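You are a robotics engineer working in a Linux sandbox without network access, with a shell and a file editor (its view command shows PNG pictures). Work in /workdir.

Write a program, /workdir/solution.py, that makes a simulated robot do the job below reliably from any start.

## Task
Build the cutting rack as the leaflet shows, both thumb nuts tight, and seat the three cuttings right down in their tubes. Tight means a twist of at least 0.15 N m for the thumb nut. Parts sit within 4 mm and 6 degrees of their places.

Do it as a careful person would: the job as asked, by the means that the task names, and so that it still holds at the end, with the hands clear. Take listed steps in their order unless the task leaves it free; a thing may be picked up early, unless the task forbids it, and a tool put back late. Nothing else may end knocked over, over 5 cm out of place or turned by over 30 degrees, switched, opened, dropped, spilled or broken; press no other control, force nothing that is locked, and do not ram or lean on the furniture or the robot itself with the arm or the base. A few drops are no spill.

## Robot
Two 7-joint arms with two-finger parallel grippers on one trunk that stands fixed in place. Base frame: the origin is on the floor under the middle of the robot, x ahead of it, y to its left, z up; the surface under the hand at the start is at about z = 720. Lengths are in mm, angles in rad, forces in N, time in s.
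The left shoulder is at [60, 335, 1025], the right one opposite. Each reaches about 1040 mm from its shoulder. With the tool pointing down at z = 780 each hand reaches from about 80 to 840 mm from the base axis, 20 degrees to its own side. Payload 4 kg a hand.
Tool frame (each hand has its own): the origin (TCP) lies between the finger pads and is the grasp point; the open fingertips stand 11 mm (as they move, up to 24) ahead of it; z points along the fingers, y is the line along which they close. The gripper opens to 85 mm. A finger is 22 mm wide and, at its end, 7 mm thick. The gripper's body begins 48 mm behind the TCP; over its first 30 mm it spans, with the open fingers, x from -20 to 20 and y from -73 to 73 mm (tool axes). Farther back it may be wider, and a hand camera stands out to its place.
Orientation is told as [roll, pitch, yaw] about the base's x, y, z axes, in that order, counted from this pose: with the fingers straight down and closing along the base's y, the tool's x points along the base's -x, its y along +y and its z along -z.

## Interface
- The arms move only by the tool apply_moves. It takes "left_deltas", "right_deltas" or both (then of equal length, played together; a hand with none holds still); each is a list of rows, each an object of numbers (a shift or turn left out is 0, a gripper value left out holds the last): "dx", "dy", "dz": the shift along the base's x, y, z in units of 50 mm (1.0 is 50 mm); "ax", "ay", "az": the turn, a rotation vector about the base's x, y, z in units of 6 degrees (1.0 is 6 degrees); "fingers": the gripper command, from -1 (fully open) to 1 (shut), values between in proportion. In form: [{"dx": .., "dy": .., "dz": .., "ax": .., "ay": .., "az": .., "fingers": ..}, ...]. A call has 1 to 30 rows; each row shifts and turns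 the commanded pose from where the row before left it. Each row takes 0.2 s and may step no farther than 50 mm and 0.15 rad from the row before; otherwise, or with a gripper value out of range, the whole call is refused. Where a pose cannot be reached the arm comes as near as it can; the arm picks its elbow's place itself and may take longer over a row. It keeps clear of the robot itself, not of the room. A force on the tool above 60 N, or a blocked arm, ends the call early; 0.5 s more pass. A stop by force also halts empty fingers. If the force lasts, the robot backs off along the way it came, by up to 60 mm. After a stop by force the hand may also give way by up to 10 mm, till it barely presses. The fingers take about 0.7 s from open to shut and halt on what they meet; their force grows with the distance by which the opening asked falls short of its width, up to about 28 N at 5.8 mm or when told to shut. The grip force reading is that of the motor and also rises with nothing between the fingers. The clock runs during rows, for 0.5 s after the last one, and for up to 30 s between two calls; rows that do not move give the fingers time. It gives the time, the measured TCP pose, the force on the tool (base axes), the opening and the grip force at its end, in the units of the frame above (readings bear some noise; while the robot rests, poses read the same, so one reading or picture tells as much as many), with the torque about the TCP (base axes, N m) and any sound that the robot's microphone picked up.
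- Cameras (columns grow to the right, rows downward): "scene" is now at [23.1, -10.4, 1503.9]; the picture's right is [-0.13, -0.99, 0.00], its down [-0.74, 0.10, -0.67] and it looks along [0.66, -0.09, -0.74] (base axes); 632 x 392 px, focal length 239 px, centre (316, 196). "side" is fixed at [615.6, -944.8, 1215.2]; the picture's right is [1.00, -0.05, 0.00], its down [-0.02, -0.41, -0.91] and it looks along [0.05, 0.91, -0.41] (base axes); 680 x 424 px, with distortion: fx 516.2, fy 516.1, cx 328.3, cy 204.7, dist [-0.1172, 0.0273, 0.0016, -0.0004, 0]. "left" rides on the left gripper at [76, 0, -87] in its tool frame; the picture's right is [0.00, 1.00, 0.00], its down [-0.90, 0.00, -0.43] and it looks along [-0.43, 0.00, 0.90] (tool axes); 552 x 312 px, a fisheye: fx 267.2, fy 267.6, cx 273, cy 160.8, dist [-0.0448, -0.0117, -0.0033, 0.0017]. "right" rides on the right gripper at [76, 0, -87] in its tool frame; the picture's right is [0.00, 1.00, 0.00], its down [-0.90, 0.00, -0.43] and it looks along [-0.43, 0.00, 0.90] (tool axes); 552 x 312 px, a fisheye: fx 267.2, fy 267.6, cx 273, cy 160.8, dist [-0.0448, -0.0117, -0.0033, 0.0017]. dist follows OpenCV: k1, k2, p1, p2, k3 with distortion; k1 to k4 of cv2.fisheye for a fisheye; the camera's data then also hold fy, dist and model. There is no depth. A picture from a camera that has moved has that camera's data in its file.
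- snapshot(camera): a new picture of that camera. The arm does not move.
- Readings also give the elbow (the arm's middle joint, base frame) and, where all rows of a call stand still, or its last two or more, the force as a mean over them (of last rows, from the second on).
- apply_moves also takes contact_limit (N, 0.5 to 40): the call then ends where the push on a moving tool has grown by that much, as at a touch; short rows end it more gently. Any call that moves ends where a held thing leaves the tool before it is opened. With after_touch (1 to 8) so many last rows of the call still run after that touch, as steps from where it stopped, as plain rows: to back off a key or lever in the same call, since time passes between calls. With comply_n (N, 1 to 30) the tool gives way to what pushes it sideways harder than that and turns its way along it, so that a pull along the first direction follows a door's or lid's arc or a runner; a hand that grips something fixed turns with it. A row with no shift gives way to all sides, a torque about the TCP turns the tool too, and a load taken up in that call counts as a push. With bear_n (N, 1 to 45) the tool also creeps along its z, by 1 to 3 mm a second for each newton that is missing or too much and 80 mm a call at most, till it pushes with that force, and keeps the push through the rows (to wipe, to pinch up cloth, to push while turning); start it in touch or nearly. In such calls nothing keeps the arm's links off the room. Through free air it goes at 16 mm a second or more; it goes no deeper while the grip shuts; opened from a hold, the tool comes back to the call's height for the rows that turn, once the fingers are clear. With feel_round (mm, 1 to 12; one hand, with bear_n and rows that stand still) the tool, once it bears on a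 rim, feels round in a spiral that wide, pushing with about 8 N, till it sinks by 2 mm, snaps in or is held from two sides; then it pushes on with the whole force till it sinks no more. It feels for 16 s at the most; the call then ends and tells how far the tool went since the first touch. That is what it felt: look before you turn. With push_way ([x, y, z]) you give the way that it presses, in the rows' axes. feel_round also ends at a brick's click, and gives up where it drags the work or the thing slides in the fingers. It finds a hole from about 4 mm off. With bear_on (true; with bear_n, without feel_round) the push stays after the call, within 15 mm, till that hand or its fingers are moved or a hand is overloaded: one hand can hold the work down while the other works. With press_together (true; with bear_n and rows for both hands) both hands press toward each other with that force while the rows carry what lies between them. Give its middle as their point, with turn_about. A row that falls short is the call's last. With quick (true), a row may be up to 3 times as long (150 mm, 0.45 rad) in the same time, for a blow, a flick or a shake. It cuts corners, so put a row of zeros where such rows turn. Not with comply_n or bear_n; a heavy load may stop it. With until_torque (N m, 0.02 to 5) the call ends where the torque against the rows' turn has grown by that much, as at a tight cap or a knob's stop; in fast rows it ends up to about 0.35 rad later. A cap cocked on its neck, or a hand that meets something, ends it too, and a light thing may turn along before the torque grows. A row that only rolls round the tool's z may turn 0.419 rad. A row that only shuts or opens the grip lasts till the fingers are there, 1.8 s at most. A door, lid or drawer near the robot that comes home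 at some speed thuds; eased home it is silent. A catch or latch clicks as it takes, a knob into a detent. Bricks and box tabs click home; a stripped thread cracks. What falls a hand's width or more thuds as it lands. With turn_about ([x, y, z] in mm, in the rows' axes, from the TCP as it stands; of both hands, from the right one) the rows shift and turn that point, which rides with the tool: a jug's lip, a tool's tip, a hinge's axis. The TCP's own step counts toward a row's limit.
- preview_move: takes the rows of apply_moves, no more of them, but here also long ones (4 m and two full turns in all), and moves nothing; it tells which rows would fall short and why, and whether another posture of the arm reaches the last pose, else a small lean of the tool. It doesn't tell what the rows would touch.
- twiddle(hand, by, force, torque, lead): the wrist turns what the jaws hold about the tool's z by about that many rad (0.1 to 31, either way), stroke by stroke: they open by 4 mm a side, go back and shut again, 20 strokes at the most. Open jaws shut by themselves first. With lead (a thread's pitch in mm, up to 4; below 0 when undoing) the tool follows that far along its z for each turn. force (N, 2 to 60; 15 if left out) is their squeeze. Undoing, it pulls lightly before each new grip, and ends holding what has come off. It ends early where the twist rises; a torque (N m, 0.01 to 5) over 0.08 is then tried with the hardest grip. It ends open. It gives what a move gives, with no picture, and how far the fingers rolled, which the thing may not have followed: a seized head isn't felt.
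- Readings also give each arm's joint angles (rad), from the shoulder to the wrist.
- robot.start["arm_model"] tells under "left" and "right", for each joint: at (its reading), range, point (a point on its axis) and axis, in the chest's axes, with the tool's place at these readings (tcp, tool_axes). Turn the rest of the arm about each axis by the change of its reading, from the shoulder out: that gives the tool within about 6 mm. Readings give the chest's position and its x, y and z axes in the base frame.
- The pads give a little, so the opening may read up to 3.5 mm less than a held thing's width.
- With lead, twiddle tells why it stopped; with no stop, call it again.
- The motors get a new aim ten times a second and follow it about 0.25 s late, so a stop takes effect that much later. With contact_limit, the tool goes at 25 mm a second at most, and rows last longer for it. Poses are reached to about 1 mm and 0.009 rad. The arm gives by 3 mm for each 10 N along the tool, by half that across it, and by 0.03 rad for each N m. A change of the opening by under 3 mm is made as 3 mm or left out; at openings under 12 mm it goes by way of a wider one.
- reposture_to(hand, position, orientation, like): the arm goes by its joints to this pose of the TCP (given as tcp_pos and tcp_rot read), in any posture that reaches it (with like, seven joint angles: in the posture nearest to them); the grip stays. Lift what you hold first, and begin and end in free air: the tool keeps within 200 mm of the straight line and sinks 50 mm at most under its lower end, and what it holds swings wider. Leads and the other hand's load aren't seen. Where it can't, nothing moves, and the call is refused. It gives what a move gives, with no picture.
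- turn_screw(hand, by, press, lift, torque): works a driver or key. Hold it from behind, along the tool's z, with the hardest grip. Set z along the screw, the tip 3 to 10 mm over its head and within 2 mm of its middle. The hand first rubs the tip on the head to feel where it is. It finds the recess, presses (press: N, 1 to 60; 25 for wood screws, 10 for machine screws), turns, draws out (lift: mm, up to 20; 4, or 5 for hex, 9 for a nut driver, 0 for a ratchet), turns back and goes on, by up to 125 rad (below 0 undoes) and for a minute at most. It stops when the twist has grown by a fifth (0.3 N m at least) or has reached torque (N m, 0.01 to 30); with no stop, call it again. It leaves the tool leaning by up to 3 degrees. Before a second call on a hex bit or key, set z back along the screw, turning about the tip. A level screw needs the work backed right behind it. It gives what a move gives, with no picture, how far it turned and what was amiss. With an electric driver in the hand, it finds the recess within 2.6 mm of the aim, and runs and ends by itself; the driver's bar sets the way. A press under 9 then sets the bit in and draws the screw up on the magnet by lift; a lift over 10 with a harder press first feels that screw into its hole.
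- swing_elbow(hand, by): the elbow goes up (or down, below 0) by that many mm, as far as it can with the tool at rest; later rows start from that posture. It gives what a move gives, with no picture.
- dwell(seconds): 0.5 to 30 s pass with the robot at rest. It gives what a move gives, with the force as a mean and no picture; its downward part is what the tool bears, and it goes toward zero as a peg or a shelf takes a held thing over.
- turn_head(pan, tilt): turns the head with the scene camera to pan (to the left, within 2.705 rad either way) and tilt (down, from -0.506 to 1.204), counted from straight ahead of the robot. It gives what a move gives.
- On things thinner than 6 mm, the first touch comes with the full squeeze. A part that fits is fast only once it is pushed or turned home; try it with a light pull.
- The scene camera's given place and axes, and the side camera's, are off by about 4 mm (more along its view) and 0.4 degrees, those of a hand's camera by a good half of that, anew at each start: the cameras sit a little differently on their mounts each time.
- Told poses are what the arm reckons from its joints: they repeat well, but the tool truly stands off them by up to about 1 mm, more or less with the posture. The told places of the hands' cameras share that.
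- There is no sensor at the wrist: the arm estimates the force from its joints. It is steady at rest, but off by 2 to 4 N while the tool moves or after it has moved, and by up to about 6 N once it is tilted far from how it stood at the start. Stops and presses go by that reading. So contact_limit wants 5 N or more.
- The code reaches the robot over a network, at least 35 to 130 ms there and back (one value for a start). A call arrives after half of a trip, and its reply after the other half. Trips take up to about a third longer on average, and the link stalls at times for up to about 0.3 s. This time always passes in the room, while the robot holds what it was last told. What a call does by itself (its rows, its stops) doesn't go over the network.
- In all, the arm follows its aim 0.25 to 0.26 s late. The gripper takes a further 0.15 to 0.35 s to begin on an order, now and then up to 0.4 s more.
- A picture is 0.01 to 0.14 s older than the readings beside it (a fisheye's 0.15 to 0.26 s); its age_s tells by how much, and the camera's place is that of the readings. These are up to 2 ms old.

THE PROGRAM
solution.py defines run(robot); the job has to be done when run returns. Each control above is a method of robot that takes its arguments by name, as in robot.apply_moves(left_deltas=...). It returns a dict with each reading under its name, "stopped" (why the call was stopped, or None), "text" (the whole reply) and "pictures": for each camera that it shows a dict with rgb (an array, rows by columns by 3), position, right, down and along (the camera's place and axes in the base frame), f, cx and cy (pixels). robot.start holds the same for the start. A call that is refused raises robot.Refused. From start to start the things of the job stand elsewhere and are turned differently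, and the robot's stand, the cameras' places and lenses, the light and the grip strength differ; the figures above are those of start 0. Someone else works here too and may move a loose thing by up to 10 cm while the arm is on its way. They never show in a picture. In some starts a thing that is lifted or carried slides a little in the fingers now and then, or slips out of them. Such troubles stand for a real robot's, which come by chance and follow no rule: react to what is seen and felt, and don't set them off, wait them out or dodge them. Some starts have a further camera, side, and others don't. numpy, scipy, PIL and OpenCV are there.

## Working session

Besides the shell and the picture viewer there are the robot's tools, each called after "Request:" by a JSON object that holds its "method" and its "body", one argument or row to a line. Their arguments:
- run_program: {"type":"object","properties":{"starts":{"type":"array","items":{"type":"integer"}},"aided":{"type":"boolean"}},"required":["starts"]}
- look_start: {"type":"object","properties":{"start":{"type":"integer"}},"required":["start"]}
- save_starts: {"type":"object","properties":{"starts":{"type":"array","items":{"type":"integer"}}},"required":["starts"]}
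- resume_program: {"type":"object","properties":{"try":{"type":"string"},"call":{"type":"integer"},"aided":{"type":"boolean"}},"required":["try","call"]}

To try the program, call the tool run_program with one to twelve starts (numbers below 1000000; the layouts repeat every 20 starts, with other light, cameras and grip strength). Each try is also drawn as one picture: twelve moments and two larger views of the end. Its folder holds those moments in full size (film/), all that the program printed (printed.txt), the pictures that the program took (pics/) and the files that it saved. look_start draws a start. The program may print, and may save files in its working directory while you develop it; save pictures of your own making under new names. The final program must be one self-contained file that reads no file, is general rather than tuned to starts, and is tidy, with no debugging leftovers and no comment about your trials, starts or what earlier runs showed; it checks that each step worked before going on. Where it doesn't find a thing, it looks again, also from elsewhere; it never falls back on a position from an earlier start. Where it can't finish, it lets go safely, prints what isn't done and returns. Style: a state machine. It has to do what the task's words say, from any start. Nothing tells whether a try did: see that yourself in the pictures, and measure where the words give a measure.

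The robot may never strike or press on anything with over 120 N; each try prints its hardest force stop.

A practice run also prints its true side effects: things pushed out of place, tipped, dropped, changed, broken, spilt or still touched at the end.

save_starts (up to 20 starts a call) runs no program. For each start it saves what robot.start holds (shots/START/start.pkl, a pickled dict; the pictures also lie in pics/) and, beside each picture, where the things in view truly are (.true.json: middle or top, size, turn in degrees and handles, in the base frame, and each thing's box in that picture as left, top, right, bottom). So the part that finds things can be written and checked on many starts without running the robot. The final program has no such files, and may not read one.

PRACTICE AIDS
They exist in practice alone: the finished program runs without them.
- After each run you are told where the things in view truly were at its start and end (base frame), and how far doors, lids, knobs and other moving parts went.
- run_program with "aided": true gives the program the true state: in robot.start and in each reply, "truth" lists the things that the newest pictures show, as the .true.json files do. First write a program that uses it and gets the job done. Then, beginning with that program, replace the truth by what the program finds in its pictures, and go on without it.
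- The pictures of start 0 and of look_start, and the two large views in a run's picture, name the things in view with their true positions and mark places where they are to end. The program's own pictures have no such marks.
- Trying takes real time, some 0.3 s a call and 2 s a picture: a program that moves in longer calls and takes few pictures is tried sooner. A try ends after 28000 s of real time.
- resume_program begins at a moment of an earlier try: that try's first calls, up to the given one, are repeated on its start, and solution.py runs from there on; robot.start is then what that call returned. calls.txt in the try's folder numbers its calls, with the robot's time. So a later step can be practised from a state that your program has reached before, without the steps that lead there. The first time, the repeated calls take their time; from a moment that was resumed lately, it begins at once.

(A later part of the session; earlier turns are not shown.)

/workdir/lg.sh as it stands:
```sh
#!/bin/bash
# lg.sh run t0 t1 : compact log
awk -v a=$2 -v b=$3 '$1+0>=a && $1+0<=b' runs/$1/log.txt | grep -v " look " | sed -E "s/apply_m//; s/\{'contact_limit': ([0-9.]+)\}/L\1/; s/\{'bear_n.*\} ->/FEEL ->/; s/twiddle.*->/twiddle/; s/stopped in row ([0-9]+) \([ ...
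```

```bash
cd /workdir && W=230 ./lg.sh 043_start124 105 145 | head -40; echo;  W=230 ./lg.sh 043_start129 222 262 | head -30
```

```text
 107.6 l 11 -> [712. 15.2 837.6] f[48 -1 -87] y3.14 j[0.4 0.9 -0.3 1.2 0.8 0.7 -1.1] e[373 203 1276] w14.0 F [-0.3, 0.2, 0.8] 
 108.8 l 1 -> [712. 15.5 837.8] f[48 -1 -88] y3.14 j[0.4 0.9 -0.3 1.2 0.8 0.7 -1.1] e[374 205 1275] w22.7 F [0.3, 0.4, 0.0] 
 110.5 l dwell 0 {'seconds': 1} -> [712. 15.5 837.9] f[48 -1 -88] y3.14 j[0.4 0.9 -0.3 1.2 0.8 0.7 -1.1] e[374 205 1275] w22.7 F [0.2, 0.4, 0.2] 
 111.7 l 1 -> [712. 15.5 837.8] f[48 -1 -88] y3.14 j[0.4 0.9 -0.3 1.2 0.8 0.7 -1.1] e[374 205 1275] w5.7 F [0.1, 0.4, 0.1] 
 111.7 PRINT left upright: dropped by the harness
 111.7 ALIGN left upright
 113.3 l 4 -> [704.2 15.3 840.2] f[49 0 -87] y3.14 j[0.4 0.9 -0.3 1.3 0.9 0.7 -1.2] e[369 204 1282] w5.7 F [3.3, 1.0, 2.7] 
 113.3 fit upright 0.50 [712.2 14.7 789.1] moved [1.7 -0.6 -1.9] [0.4 -1.9 -0.9] tilt 2.7 TRUE [714.0, 15.0, 786.0] err [-3.3 -0.5 34.5] yaw -90.0 tilt 5
 113.3 fit upright 0.46 [699.7 15.6 786.6] moved [-10.8 0.3 -4.4] [1.3 11.2 -0.2] tilt 10.5 TRUE [714.0, 15.0, 786.0] err [-8.6 -0.1 31.5] yaw -90.0 tilt 5
 113.3 fit rack 0.77 [718.4 -74.5 752.5] moved [0.2 -0. -0.1] [0.1 0.1 0.2] tilt 0.2 
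 115.3 l 4 -> [704. 15.8 840.7] f[45 0 -89] y-3.12 j[0.4 0.9 -0.4 1.2 0.8 0.8 -1.1] e[376 210 1276] w5.7 F [4.3, -0.5, 2.8] 
 115.3 fit upright 0.47 [713.3 14.9 791.5] moved [3.5 -0.2 2.2] [-0.1 -3.2 -0.7] tilt 3.3 TRUE [713.0, 15.0, 787.0] err [-1.5 -0. 36. ] yaw -90.0 tilt 6
 115.3 fit upright 0.52 [697.8 14.8 789.9] moved [-11.9 -0.3 0.6] [-2.3 12.7 1.1] tilt 12.8 TRUE [713.0, 15.0, 787.0] err [-8.3 1.1 33.6] yaw -90.0 tilt 6
 115.3 fit rack 0.76 [718.5 -74.1 752.3] moved [0.2 0.3 -0.2] [0.1 0.1 0.4] tilt 0.1 
 117.2 l 4 -> [703.4 16.2 841.4] f[40 1 -92] y-3.11 j[0.4 1. -0.4 1.2 0.8 0.8 -1. ] e[384 215 1267] w5.7 F [6.5, -0.6, 6.9] 
 117.2 MISS [1.7 -0.3 3.3] [-0.4 -0. 0.1]
 117.2 fit upright 0.50 [714.6 15.3 789.3] moved [4.8 0.1 -2.4] [0.1 -4.3 -0.7] tilt 4.3 TRUE [712.0, 16.0, 787.0] err [0.2 -0.6 33.7] yaw -90.0 tilt 8
 117.2 fit upright 0.44 [697.7 13.4 785.5] moved [-12.1 -1.8 -6.3] [-1.9 17.1 -0.2] tilt 17.3 TRUE [712.0, 16.0, 787.0] err [-5. -1.4 28.6] yaw -90.0 tilt 8
 117.2 fit rack 0.76 [718.4 -74.4 752.4] moved [0.1 0.1 -0.1] [0.1 -0.2 0.5] tilt 0.2 
 118.8 l 3 -> [712. 16.4 838.3] f[34 1 -94] y-3.09 j[0.3 1. -0.4 1. 0.7 0.9 -0.9] e[398 216 1247] w5.7 F [5.3, -1.0, 13.3] 
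 118.8 MISS [1.7 0.2 7.1] [-0.3 -0.4 0.2]
 119.8 l 2 -> [712.7 15.5 836.4] f[34 2 -94] y-3.09 j[0.3 1. -0.4 1. 0.7 1. -0.9] e[399 214 1246] w5.7 F [8.1, -1.1, 18.0] 
 119.8 MISS [2.4 -0.7 5.2] [0. -0.5 -0.1]
 119.8 INSERT left upright
 121.8 l 13 L15.0 -> [712.7 15.3 836.4] f[34 2 -94] y-3.09 j[0.4 1. -0.4 1. 0.7 0.9 -0.9] e[398 212 1247] w5.7 F [0.4, 0.5, 2.2] STOP7: the force on the tool changed by as much as was asked; the commanded pose now lies on the row'
 139.1 l 2 FEEL -> [713.1 15.7 836.5] f[35 2 -94] y-3.06 j[0.4 1. -0.4 1. 0.7 0.9 -1. ] e[394 207 1250] w5.7 F [3.9, -2.1, 8.7] WENT: [0.0, 0.4, 0.2]
 139.1 fit upright 0.54 [717.6 14.2 779.7] moved [-3.9 -0.7 -4.2] [-0.6 3.5 -1.1] tilt 2.6 TRUE [717.0, 15.0, 784.0] err [1.9 -0.3 27.2] yaw -90.0 tilt 1
 139.1 fit upright 0.49 [704.3 12.4 772.7] moved [-17.1 -2.5 -11.2] [-3.2 22.9 -1.2] tilt 22.1 TRUE [717.0, 15.0, 784.0] err [-1. -0.8 17.8] yaw -90.0 tilt 1
 140.4 l 2 -> [712.9 15.1 836.3] f[35 1 -93] y-3.08 j[0.4 1. -0.4 1. 0.7 0.9 -1. ] e[393 208 1252] w5.7 F [2.8, -1.6, 15.0] 
 140.4 MISS [-0.2 -0.6 5.1] [0.1 -0.5 -0.8]
 140.4 PRINT left upright: the part does not go in
 140.4 REORIENT left upright
 143.2 l 10 -> [606. -2.5 940.3] f[55 1 -83] y3.14 j[0.6 0.6 -0.2 1.5 0.8 0.7 -1.3] e[267 199 1367] w5.7 F [1.8, -1.1, 0.7] 
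 143.2 MISS [-2.4 1.7 -12.2] [0.7 1. -0.2]

 223.0 l 4 -> [718.9 -30.2 841.6] f[49 -1 -87] y-3.13 j[0.5 1. -0.3 1.1 0.8 0.8 -1.1] e[374 172 1257] w14.5 F [1.8, -2.8, 20.6] 
 223.0 MISS [3.6 0.3 3.3] [-0.6 -0.5 -0.1]
 223.0 fit upright 0.54 [721.4 -32.4 794.9] moved [-3.5 -1.7 2.6] [-2.5 1.6 -1.2] tilt 3.3 TRUE [711.0, -33.0, 798.0] err [11.1 2.3 28.3] yaw -90.0 tilt 6
 223.0 fit upright 0.50 [713.4 -31.8 794. ] moved [-11.6 -1.1 1.7] [-2.1 9.9 -1.4] tilt 9.8 TRUE [711.0, -33.0, 798.0] err [7.6 2.6 27. ] yaw -90.0 tilt 6
 223.0 fit rack 0.78 [720. -120.1 752.8] moved [-1.5 0.4 -0.2] [0.1 -0. 0.3] tilt 0.1 
 223.0 PUT_BACK left upright
 223.0 LAY_DOWN left upright
 226.4 l 12 -> [695.7 183.3 819.2] f[49 4 -87] y-3.13 j[0.2 0.8 -0.2 1.6 0.9 0.4 -1.1] e[357 276 1318] w16.4 F [-0.4, -7.4, 10.5] 
 226.4 MISS [-5. -6.7 -13.3] [-0.3 1.2 -0.4]
 227.3 l 2 -> [697.2 197.2 821.5] f[49 7 -87] y-3.12 j[0.2 0.8 -0.2 1.6 0.9 0.4 -1.1] e[355 275 1320] w16.0 F [-2.2, -5.2, -1.8] 
 227.3 MISS [-3.5 7.2 -11. ] [1.1 0.8 0.5]
 227.3 PRINT left upright: the arm fell short
 227.3 PUT_BACK left upright
 227.3 LAY_DOWN left upright
 229.9 l 16 -> [647.6 7.8 829. ] f[49 5 -87] y-3.13 j[0.6 0.9 -0.2 1.4 0.9 0.6 -1.3] e[333 169 1301] w0.0 F [-2.5, 0.8, 0.7] STOP10: the held thing left the tool; the commanded pose is now the measured one
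 229.9 PRINT left upright: the part slipped out of the fingers
 229.9 SEEK left upright
 231.5 l 1 -> [647.6 7.9 829.2] f[49 5 -87] y-3.13 j[0.6 0.9 -0.2 1.4 0.9 0.6 -1.3] e[333 169 1302] w85.3 F [-2.6, 0.9, 0.9] 
 234.3 l 11 -> [589.9 128.7 962. ] f[56 0 -83] y-3.14 j[0.4 0.4 -0.2 1.8 0.8 0.5 -1.2] e[217 276 1412] w85.3 F [-1.5, 1.5, 0.7] 
 237.9 l 15 -> [449.9 390.2 1001. ] f[0 -1 -100] y2.59 j[-0.6 0.3 -0.6 1.7 0.2 1.2 0.5] e[158 410 1426] w85.3 F [-1.7, -1.1, -1.6] 
 239.6 l repostu 0 {'position': [450.0, 390.0, 1000.0], 'orientation': [0.0, 0.0, 2.6]} -> [449.6 390.5 999.9] f[0 -1 -100] y2.60 j[-0.9 0.4 -1. 1.7 0.4 1.2 0.3] e[159 458 1413] w85.3 F [-1.8, 2.5, -0.3] 
 243.4 r 16 -> [591.1 -120.3 964.2] f[56 0 -83] y3.14 j[0.2 0.4 -0.4 1.8 1. 0.6 -1.3] e[236 -298 1406] w84.8 F [0.3, 2.1, -1.4] 
 246.9 r 14 -> [593.8 -371.5 963.3] f[57 0 -82] y3.14 j[-0.6 0.4 -0.7 2. 0.7 0.3 -0.5] e[181 -428 1416] w84.8 F [-0.7, 1.5, 0.1] 
 246.9 search rack 1 18.5s 0.70 [717 -26 780] t0; 0.34 [531 -600 779] t3 TRUE [715.0, -26.0, 742.0] err [2.4 -0.3 38.1] yaw -90.0 tilt 0
 246.9 search upright 4 48.2s 0.72 [657 67 750] t89; 0.03 [705 277 776] t2; 0.01 [716 61 783] t0 TRUE [655.0, 67.0, 751.0] err [1.8 -0. -0.6] yaw 0.0 tilt 90
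 246.9 STUDY left upright
```

```bash
cd /workdir && grep -E "PRINT|plan |fit tube|search tube" runs/043_start122/log.txt | awk '/left tube: dropped/{f=1} /HARNESS SKIPS left tube/{f=0} f' | sed -E "s/ +/ /g; s/\[ /[/g" | cut -c1-185 | head -48
```

```text
 481.5 PRINT left tube: dropped by the harness
 500.8 search tube 4 56.5s 0.47 [665 -270 744] t90; 0.06 [691 -292 779] t0; 0.01 [720 -17 765] t88 TRUE [666.0, -271.0, 744.0] err [-1.2 1.3 -0.2] yaw 154.0 tilt 90
 536.1 search tube 4 18.2s 0.44 [665 -274 739] t92 TRUE [666.0, -271.0, 744.0] err [-0.8 -3.2 -4.9] yaw 154.0 tilt 90
 536.1 plan right 2.37 [684.5 -235.5 758.4] [-5. -9. -99.] [699. -34.4 836.3] [96. 26. -7.] w 24 goal [719.1 -29. 747.8] ruled out [0, 0]
 560.9 fit tube 0.62 [642.5 -317.4 740.6] moved [-2.3 -2. -0.2] [-0. 0. -0.3] tilt 92.1 TRUE [666.0, -271.0, 744.0] err [-2.9 -5.3 -5.1] yaw 154.0 tilt 90
 560.9 fit tube 0.62 [642.3 -317.8 740.3] moved [-2.5 -2.4 -0.5] [-0.1 0.1 -0.3] tilt 92.2 TRUE [666.0, -271.0, 744.0] err [-3.1 -5.7 -5.5] yaw 154.0 tilt 90
 560.9 PRINT left tube: the part lies a little differently
 575.4 PRINT left tube: there is no room to take hold of the part
 600.6 search tube 4 47.2s 0.47 [674 -242 743] t89; 0.09 [698 -277 766] t87; 0.01 [712 -27 764] t87 TRUE [673.0, -241.0, 744.0] err [1.3 -1.4 -1.5] yaw 153.0 tilt 90
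 641.8 search tube 4 21.8s 0.46 [670 -241 745] t88 TRUE [673.0, -241.0, 744.0] err [-2.6 0.2 0.7] yaw 153.0 tilt 90
 641.8 plan right 2.59 [691. -204.5 761.6] [-20. 5. -98.] [703.3 -29. 835.9] [100. -0. -7.] w 24 goal [719.1 -29. 747.8] ruled out [0, 0]
 667.1 fit tube 0.74 [651.7 -282.6 742.3] moved [0.8 -0.3 -1. ] [0. 0. -1.2] tilt 88.1 TRUE [673.0, -241.0, 744.0] err [-0.9 -0.4 -0.2] yaw 153.0 tilt 90
 667.1 fit tube 0.74 [651.8 -282.5 742.4] moved [0.9 -0.1 -0.9] [0. 0. -1.1] tilt 88.1 TRUE [673.0, -241.0, 744.0] err [-0.8 -0.3 -0.1] yaw 153.0 tilt 90
 667.1 PRINT left tube: the part lies a little differently
 667.1 plan right 0.27 [681.1 -220.9 762.1] [14. 15. -98.] [641. -47. 761.5] [17. 0. -99.] w 24 goal [664. -47. 743.9] ruled out [0, 0]
 671.7 fit tube 0.66 [692.1 -200.3 745.3] moved [-0.5 -0. 0.1] [0.7 -0.3 0.4] tilt 92.7 TRUE [673.0, -241.0, 744.0] err [-1. -0.6 -0.8] yaw 153.0 tilt 90
 671.7 fit tube 0.66 [692.1 -200.3 745.3] moved [-0.5 -0. 0.1] [0.7 -0.4 0.4] tilt 92.7 TRUE [673.0, -241.0, 744.0] err [-1. -0.6 -0.8] yaw 153.0 tilt 90
 686.7 plan right 1.66 [573.8 -47.1 760.1] [27. 1. -96.] [705.9 -36.7 839. ] [83. 48. -27.] w 24 goal [719.1 -29. 747.8] ruled out [0, 0]
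 694.2 fit tube 0.41 [663.7 -43.7 744. ] moved [-1.4 3.2 -1.1] [0. 0. 3.] tilt 90.1 TRUE [619.0, -48.0, 744.0] err [-1.2 1.8 -0.1] yaw 90.0 tilt 90
 694.2 fit tube 0.41 [663.5 -43.7 744.1] moved [-1.6 3.2 -0.9] [0. 0. 3.] tilt 90.1 TRUE [619.0, -48.0, 744.0] err [-1.4 1.8 0. ] yaw 90.0 tilt 90
 694.2 PRINT left tube: the part lies a little differently
 694.2 plan right 2.15 [658.1 -44.1 762.8] [3. 1. -100.] [700.2 -29. 834.2] [100. -0. 3.] w 24 goal [719.1 -29. 747.8] ruled out [0, 0]
 701.4 fit tube 0.70 [573.8 -48.3 745.7] moved [2. 0.3 1.9] [0. 1.2 -2.8] tilt 91.1 TRUE [619.0, -48.0, 744.0] err [0.8 -0.1 0.9] yaw 90.0 tilt 90
 701.4 fit tube 0.69 [573.9 -48.4 745.8] moved [2.1 0.3 2. ] [0. 1.1 -2.8] tilt 91.0 TRUE [619.0, -48.0, 744.0] err [0.9 -0.1 1. ] yaw 90.0 tilt 90
 701.4 PRINT left tube: the part lies a little differently
 701.4 plan right 1.56 [571.9 -48.5 760. ] [44. 1. -90.] [706.9 -36.1 842. ] [77. 45. -45.] w 24 goal [719.1 -29. 747.8] ruled out [0, 0]
 709.6 fit tube 0.53 [664. -47.4 741.9] moved [-1.8 0.5 -2.2] [-0. 0.7 0.6] tilt 88.2 TRUE [619.0, -48.0, 744.0] err [-1. -0.1 -0.7] yaw 90.0 tilt 90
 709.6 fit tube 0.52 [663.8 -47.4 741.9] moved [-2. 0.5 -2.1] [-0. 0.8 0.6] tilt 88.2 TRUE [619.0, -48.0, 744.0] err [-1.2 -0.1 -0.6] yaw 90.0 tilt 90
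 709.6 PRINT left tube: the part lies a little differently
 709.6 plan right 2.62 [659.1 -47.6 757.9] [-0. 1. -100.] [703.2 -29. 834.3] [100. -0. 3.] w 24 goal [719.1 -29. 747.8] ruled out [0, 0]
 717.2 fit tube 0.75 [572.4 -48.4 745.1] moved [0.4 0.4 0.4] [-0. -0.1 -0.6] tilt 91.7 TRUE [619.0, -48.0, 744.0] err [-0.6 -0.1 -0.2] yaw 90.0 tilt 90
 717.2 fit tube 0.75 [572.5 -48.4 745.2] moved [0.5 0.4 0.4] [-0. -0.1 -0.5] tilt 91.7 TRUE [619.0, -48.0, 744.0] err [-0.5 -0.1 -0.2] yaw 90.0 tilt 90
 729.9 fit tube 0.50 [720.5 -29.2 840.3] moved [12.2 -0.2 -2.2] [-0.1 -9. -0.1] tilt 8.8 TRUE [708.0, -29.0, 889.0] err [5.5 -0.2 -3.3] yaw 19.0 tilt 178
 729.9 fit tube 0.49 [722.9 -29.2 839.2] moved [14.6 -0.2 -3.3] [-0.3 -9.5 -0.1] tilt 9.3 TRUE [708.0, -29.0, 889.0] err [7.4 -0.1 -4.4] yaw 19.0 tilt 178
 745.5 plan right 1.66 [619.2 -94.8 761.2] [-1. 36. -93.] [703.9 -37.8 841.6] [81. 47. -36.] w 24 goal [719.1 -29. 747.8] ruled out [0, 0]
 752.7 fit tube 0.42 [617.5 1.3 742.9] moved [1.3 2.4 -0.6] [-0.8 -0. -1.6] tilt 89.2 TRUE [618.0, -44.0, 744.0] err [-0.3 -0.7 -0.4] yaw -178.0 tilt 90
 752.7 fit tube 0.43 [616.5 5.3 741. ] moved [0.3 6.3 -2.6] [-0.3 -0. -0.9] tilt 89.6 TRUE [618.0, -44.0, 744.0] err [-0.7 3.3 -2.8] yaw -178.0 tilt 90
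 752.7 PRINT left tube: the part lies a little differently
```

```bash
cd /workdir && cat > seg.sh <<'E'
#!/bin/bash
# seg.sh run 'from' 'to' [pattern]
grep -E "${4:-PRINT|plan |search|NOREACH|PUT_BACK|LAY_DOWN}" runs/$1/log.txt | awk "/$2/{f=1} /$3/{f=0} f" | sed -E "s/ +/ /g; s/\[ /[/g; s/\. / /g; s/\.\]/]/g; s/; 0\.[0-2][0-9] \[[^]]*\] t[0-9]+//g; s/ err \[[^]]*\]//; s/\.0([],])/\1/g" | cut -c1-${W:-170}
E
chmod +x seg.sh; ./seg.sh 043_start120 'green cutting: dropped' 'HARNESS SKIPS green' "PRINT|plan |search|NOREACH|PUT_BACK|LAY_DOWN|fit green"; echo; ./seg.sh 043_start122 'pink cutting: dropped' 'HARNESS SKIPS pink' "PRINT|plan |search|NOREACH|PUT_BACK|LAY_DOWN|fit pink" | head -16; echo; ./seg.sh 043_start121 'pink cutting: dropped' 'HARNESS SKIPS pink' | grep -v PRINT | sed -n '2~2p'
```

```text
1123.1 PRINT green cutting: dropped by the harness
1126.2 fit green cutting 0.37 [705.1 -29.7 910.2] moved [-2.6 -1.3 3.4] [-2.3 6.8 0 ] tilt 7.2 TRUE [708, -20, 898] yaw -93.0 tilt 17
1126.2 fit green cutting 0.45 [708.8 -27 911.3] moved [1.1 1.4 4.5] [3.9 -16.3 0 ] tilt 16.8 TRUE [708, -20, 898] yaw -93.0 tilt 17
1126.2 PRINT green cutting: the part and the rack can't both be made out
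1138.1 fit green cutting 0.37 [699.8 -29.1 912.7] moved [1.7 0.2 6.4] [-0.7 -0 -0 ] tilt 0.5 TRUE [698, -20, 898] yaw -94.0 tilt 17
1138.1 fit green cutting 0.42 [699.4 -27.8 911 ] moved [1.2 1.5 4.6] [4.7 -14.6 0.3] tilt 15.1 TRUE [698, -20, 898] yaw -94.0 tilt 17
1138.1 PRINT green cutting: the part and the rack can't both be made out
1139.7 fit green cutting 0.36 [719.9 -27.6 908.5] moved [1.5 1.6 0.6] [-0.1 2.4 0.2] tilt 2.3 TRUE [719, -20, 899] yaw -93.0 tilt 17
1139.7 fit green cutting 0.42 [721.2 -26.9 910.7] moved [2.8 2.2 2.9] [5.5 -13.6 0.6] tilt 14.8 TRUE [719, -20, 899] yaw -93.0 tilt 17
1139.7 PRINT green cutting: the part and the rack can't both be made out
1139.7 PUT_BACK green cutting
1139.7 LAY_DOWN green cutting
1161.9 plan right 1.17 [596.6 -363.1 818.6] [96 27 1] [701.4 -33.4 851.7] [96 26 -0] w 25 goal [718 -28.8 838.7] ruled out [2, 0]
1168.1 fit green cutting 0.23 [613.5 -360 805.8] moved [0.2 -1.9 -0 ] [-1.4 1 0 ] tilt 0.6 TRUE [761, -1073, 14] yaw 101.0 tilt 87
1168.1 fit green cutting 0.28 [612.6 -372.6 806.1] moved [-0.8 -14.4 0.3] [1.2 -0.5 -1.3] tilt 2.4 TRUE [761, -1073, 14] yaw 101.0 tilt 87
1168.1 PRINT green cutting: the part is not where it was seen
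1189.5 search green cutting 3 1.0s 0.00 [616 -356 780] t0 TRUE [761, -1073, 14] yaw 101.0 tilt 87
1189.5 PRINT green cutting: the part is not in sight
1210.0 search green cutting 3 1.1s 0.00 [718 -28 841] t1 TRUE [761, -1073, 14] yaw 101.0 tilt 87
1210.0 PRINT green cutting: the part is not in sight

 842.5 PRINT pink cutting: dropped by the harness
 864.5 search pink cutting 3 19.5s 0.50 [656 -309 745] t84 TRUE [657, -315, 744] yaw 18.0 tilt 85
 896.8 search pink cutting 3 23.6s 0.36 [657 -309 745] t86 TRUE [657, -315, 744] yaw 18.0 tilt 85
 932.6 PRINT pink cutting: there is no room to take hold of the part
 957.2 search pink cutting 3 40.2s 0.52 [652 -285 745] t83 TRUE [652, -292, 744] yaw 19.0 tilt 85
 992.5 search pink cutting 3 16.5s 0.36 [651 -286 745] t85 TRUE [652, -292, 744] yaw 19.0 tilt 85
1024.4 PRINT pink cutting: there is no room to take hold of the part
1057.8 search pink cutting 3 19.9s 0.55 [648 -262 745] t83 TRUE [649, -268, 744] yaw 20.0 tilt 84
1093.4 search pink cutting 3 14.8s 0.39 [648 -262 745] t83 TRUE [649, -268, 744] yaw 20.0 tilt 84
1093.4 plan right 0.93 [644 -251 761.4] [16 -41 -90] [606 -47 761.3] [43 0 -90] w 25 goal [619.5 -47 744.4] ruled out [0, 0]
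1114.9 fit pink cutting 0.81 [649.1 -264.5 743.3] moved [0.1 -0.8 -1.5] [-2.4 -1.3 -0.5] tilt 86.0 TRUE [649, -268, 744] yaw 20.0 tilt 84
1114.9 fit pink cutting 0.81 [649.2 -264.5 743.2] moved [0.2 -0.8 -1.5] [-2.4 -1.3 -0.5] tilt 86.0 TRUE [649, -268, 744] yaw 20.0 tilt 84
1120.6 LAY_DOWN pink cutting
1132.5 plan right 0.93 [609.5 -46 784.9] [-12 -0 -99] [702.4 -79.5 852.8] [97 26 -0] w 25 goal [719.1 -75 839.8] ruled out [0, 0]
1139.3 fit pink cutting 0.12 [623.7 -45.7 766.6] moved [3.4 0.4 0.5] [-0 0.4 -0.8] tilt 82.5 TRUE [87, 413, 11] yaw 50.0 tilt 86
1139.3 fit pink cutting 0.20 [607.2 -46.8 766.1] moved [-13 -0.7 -0.1] [0 -0.7 2 ] tilt 83.6 TRUE [87, 413, 11] yaw 50.0 tilt 86

 981.4 search pink cutting 3 16.9s 0.44 [666 -335 744] t80 TRUE [668, -329, 744] yaw 177.0 tilt 80
1069.8 search pink cutting 3 15.3s 0.44 [666 -335 744] t80 TRUE [668, -329, 744] yaw 177.0 tilt 80
1163.1 search pink cutting 3 16.2s 0.43 [666 -335 744] t81 TRUE [668, -330, 744] yaw 176.0 tilt 80
1241.4 search pink cutting 3 16.3s 0.43 [666 -336 744] t81 TRUE [667, -330, 744] yaw 175.0 tilt 81
1328.0 search pink cutting 3 15.8s 0.44 [665 -336 744] t81 TRUE [667, -331, 744] yaw 174.0 tilt 81
1423.0 search pink cutting 3 15.9s 0.42 [665 -337 745] t82 TRUE [667, -332, 744] yaw 172.0 tilt 82
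1501.6 search pink cutting 3 16.6s 0.41 [665 -337 744] t83 TRUE [667, -332, 744] yaw 172.0 tilt 82
```

```bash
cd /workdir; ls; wc -l src/*; cat ed.py mk.sh lg.sh st.sh seg.sh
```

```text
anom.py
bundle.py
cam.py
colset.py
dv.py
dw.py
ed.py
explib.py
hook_drop.py
hook_x.py
ins.sh
lg.sh
mk.sh
nutset.py
old
pics
rect.py
runs
seg.sh
shots
solution.py
src
st.sh
start0
t1.py
t10.py
t11.py
t12.py
t13.py
t14.py
t15.py
t2.py
t3.py
t4.py
t5.py
t6.py
t7.py
t8.py
t9.py
tw.sh
v
vl.py
  232 src/a_geometry.py
  266 src/b_kit.py
  341 src/c_vision.py
  211 src/d_hands.py
  149 src/e_planning.py
  134 src/f_scene.py
  523 src/g_job.py
  116 src/z_dev.py
 1972 total
def sub(p,a,b,n=1):
    s=open(p).read(); assert s.count(a)>=1,(p,a); assert n==0 or s.count(a)==n,(p,a,s.count(a)); open(p,'w').write(s.replace(a,b))
def between(p,a,b,new):
    s=open(p).read(); i=s.index(a); j=s.index(b,i) if b else len(s); open(p,'w').write(s[:i]+new+s[j:])
A,K,V,H,P,S,J,D=['/workdir/src/'+n+'.py' for n in 'a_geometry b_kit c_vision d_hands e_planning f_scene g_job z_dev'.split()]
#!/bin/bash
# mk.sh [dev [hook]] : builds solution.py
cd /workdir
if [ "$1" = dev ]; then cat src/[a-y]*.py src/z_dev.py $2 > solution.py; else cat src/[a-y]*.py > solution.py; fi
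python3 -c "import ast;ast.parse(open('solution.py').read())" && wc -l solution.py
#!/bin/bash
# lg.sh run t0 t1 : compact log
awk -v a=$2 -v b=$3 '$1+0>=a && $1+0<=b' runs/$1/log.txt | grep -v " look " | sed -E "s/apply_m//; s/\{'contact_limit': ([0-9.]+)\}/L\1/; s/\{'bear_n.*\} ->/FEEL ->/; s/twiddle.*->/twiddle/; s/stopped in row ([0-9]+) \([a-z]+ hand\)/STOP\1/; s/ +/ /g; s/\[ /[/g; s/the (right|left) tool went since the first touch/WENT/" | cut -c1-${W:-165}
#!/bin/bash
# st.sh run [t0 t1] : states, prints, searches, plans
awk -v a=${2:-0} -v b=${3:-99999} '$1+0>=a && $1+0<=b' runs/$1/log.txt | grep -E "PRINT|NOREACH|search|plan |MISS|NUDGE|LAY_DOWN|PUT_BACK|SEEK|STUDY|VERIFY" | sed -E "s/ +/ /g; s/\[ /[/g; s/\. / /g; s/\.\]/]/g" | cut -c1-${W:-230}
#!/bin/bash
# seg.sh run 'from' 'to' [pattern]
grep -E "${4:-PRINT|plan |search|NOREACH|PUT_BACK|LAY_DOWN}" runs/$1/log.txt | awk "/$2/{f=1} /$3/{f=0} f" | sed -E "s/ +/ /g; s/\[ /[/g; s/\. / /g; s/\.\]/]/g; s/; 0\.[0-2][0-9] \[[^]]*\] t[0-9]+//g; s/ err \[[^]]*\]//; s/\.0([],])/\1/g" | cut -c1-${W:-170}
```

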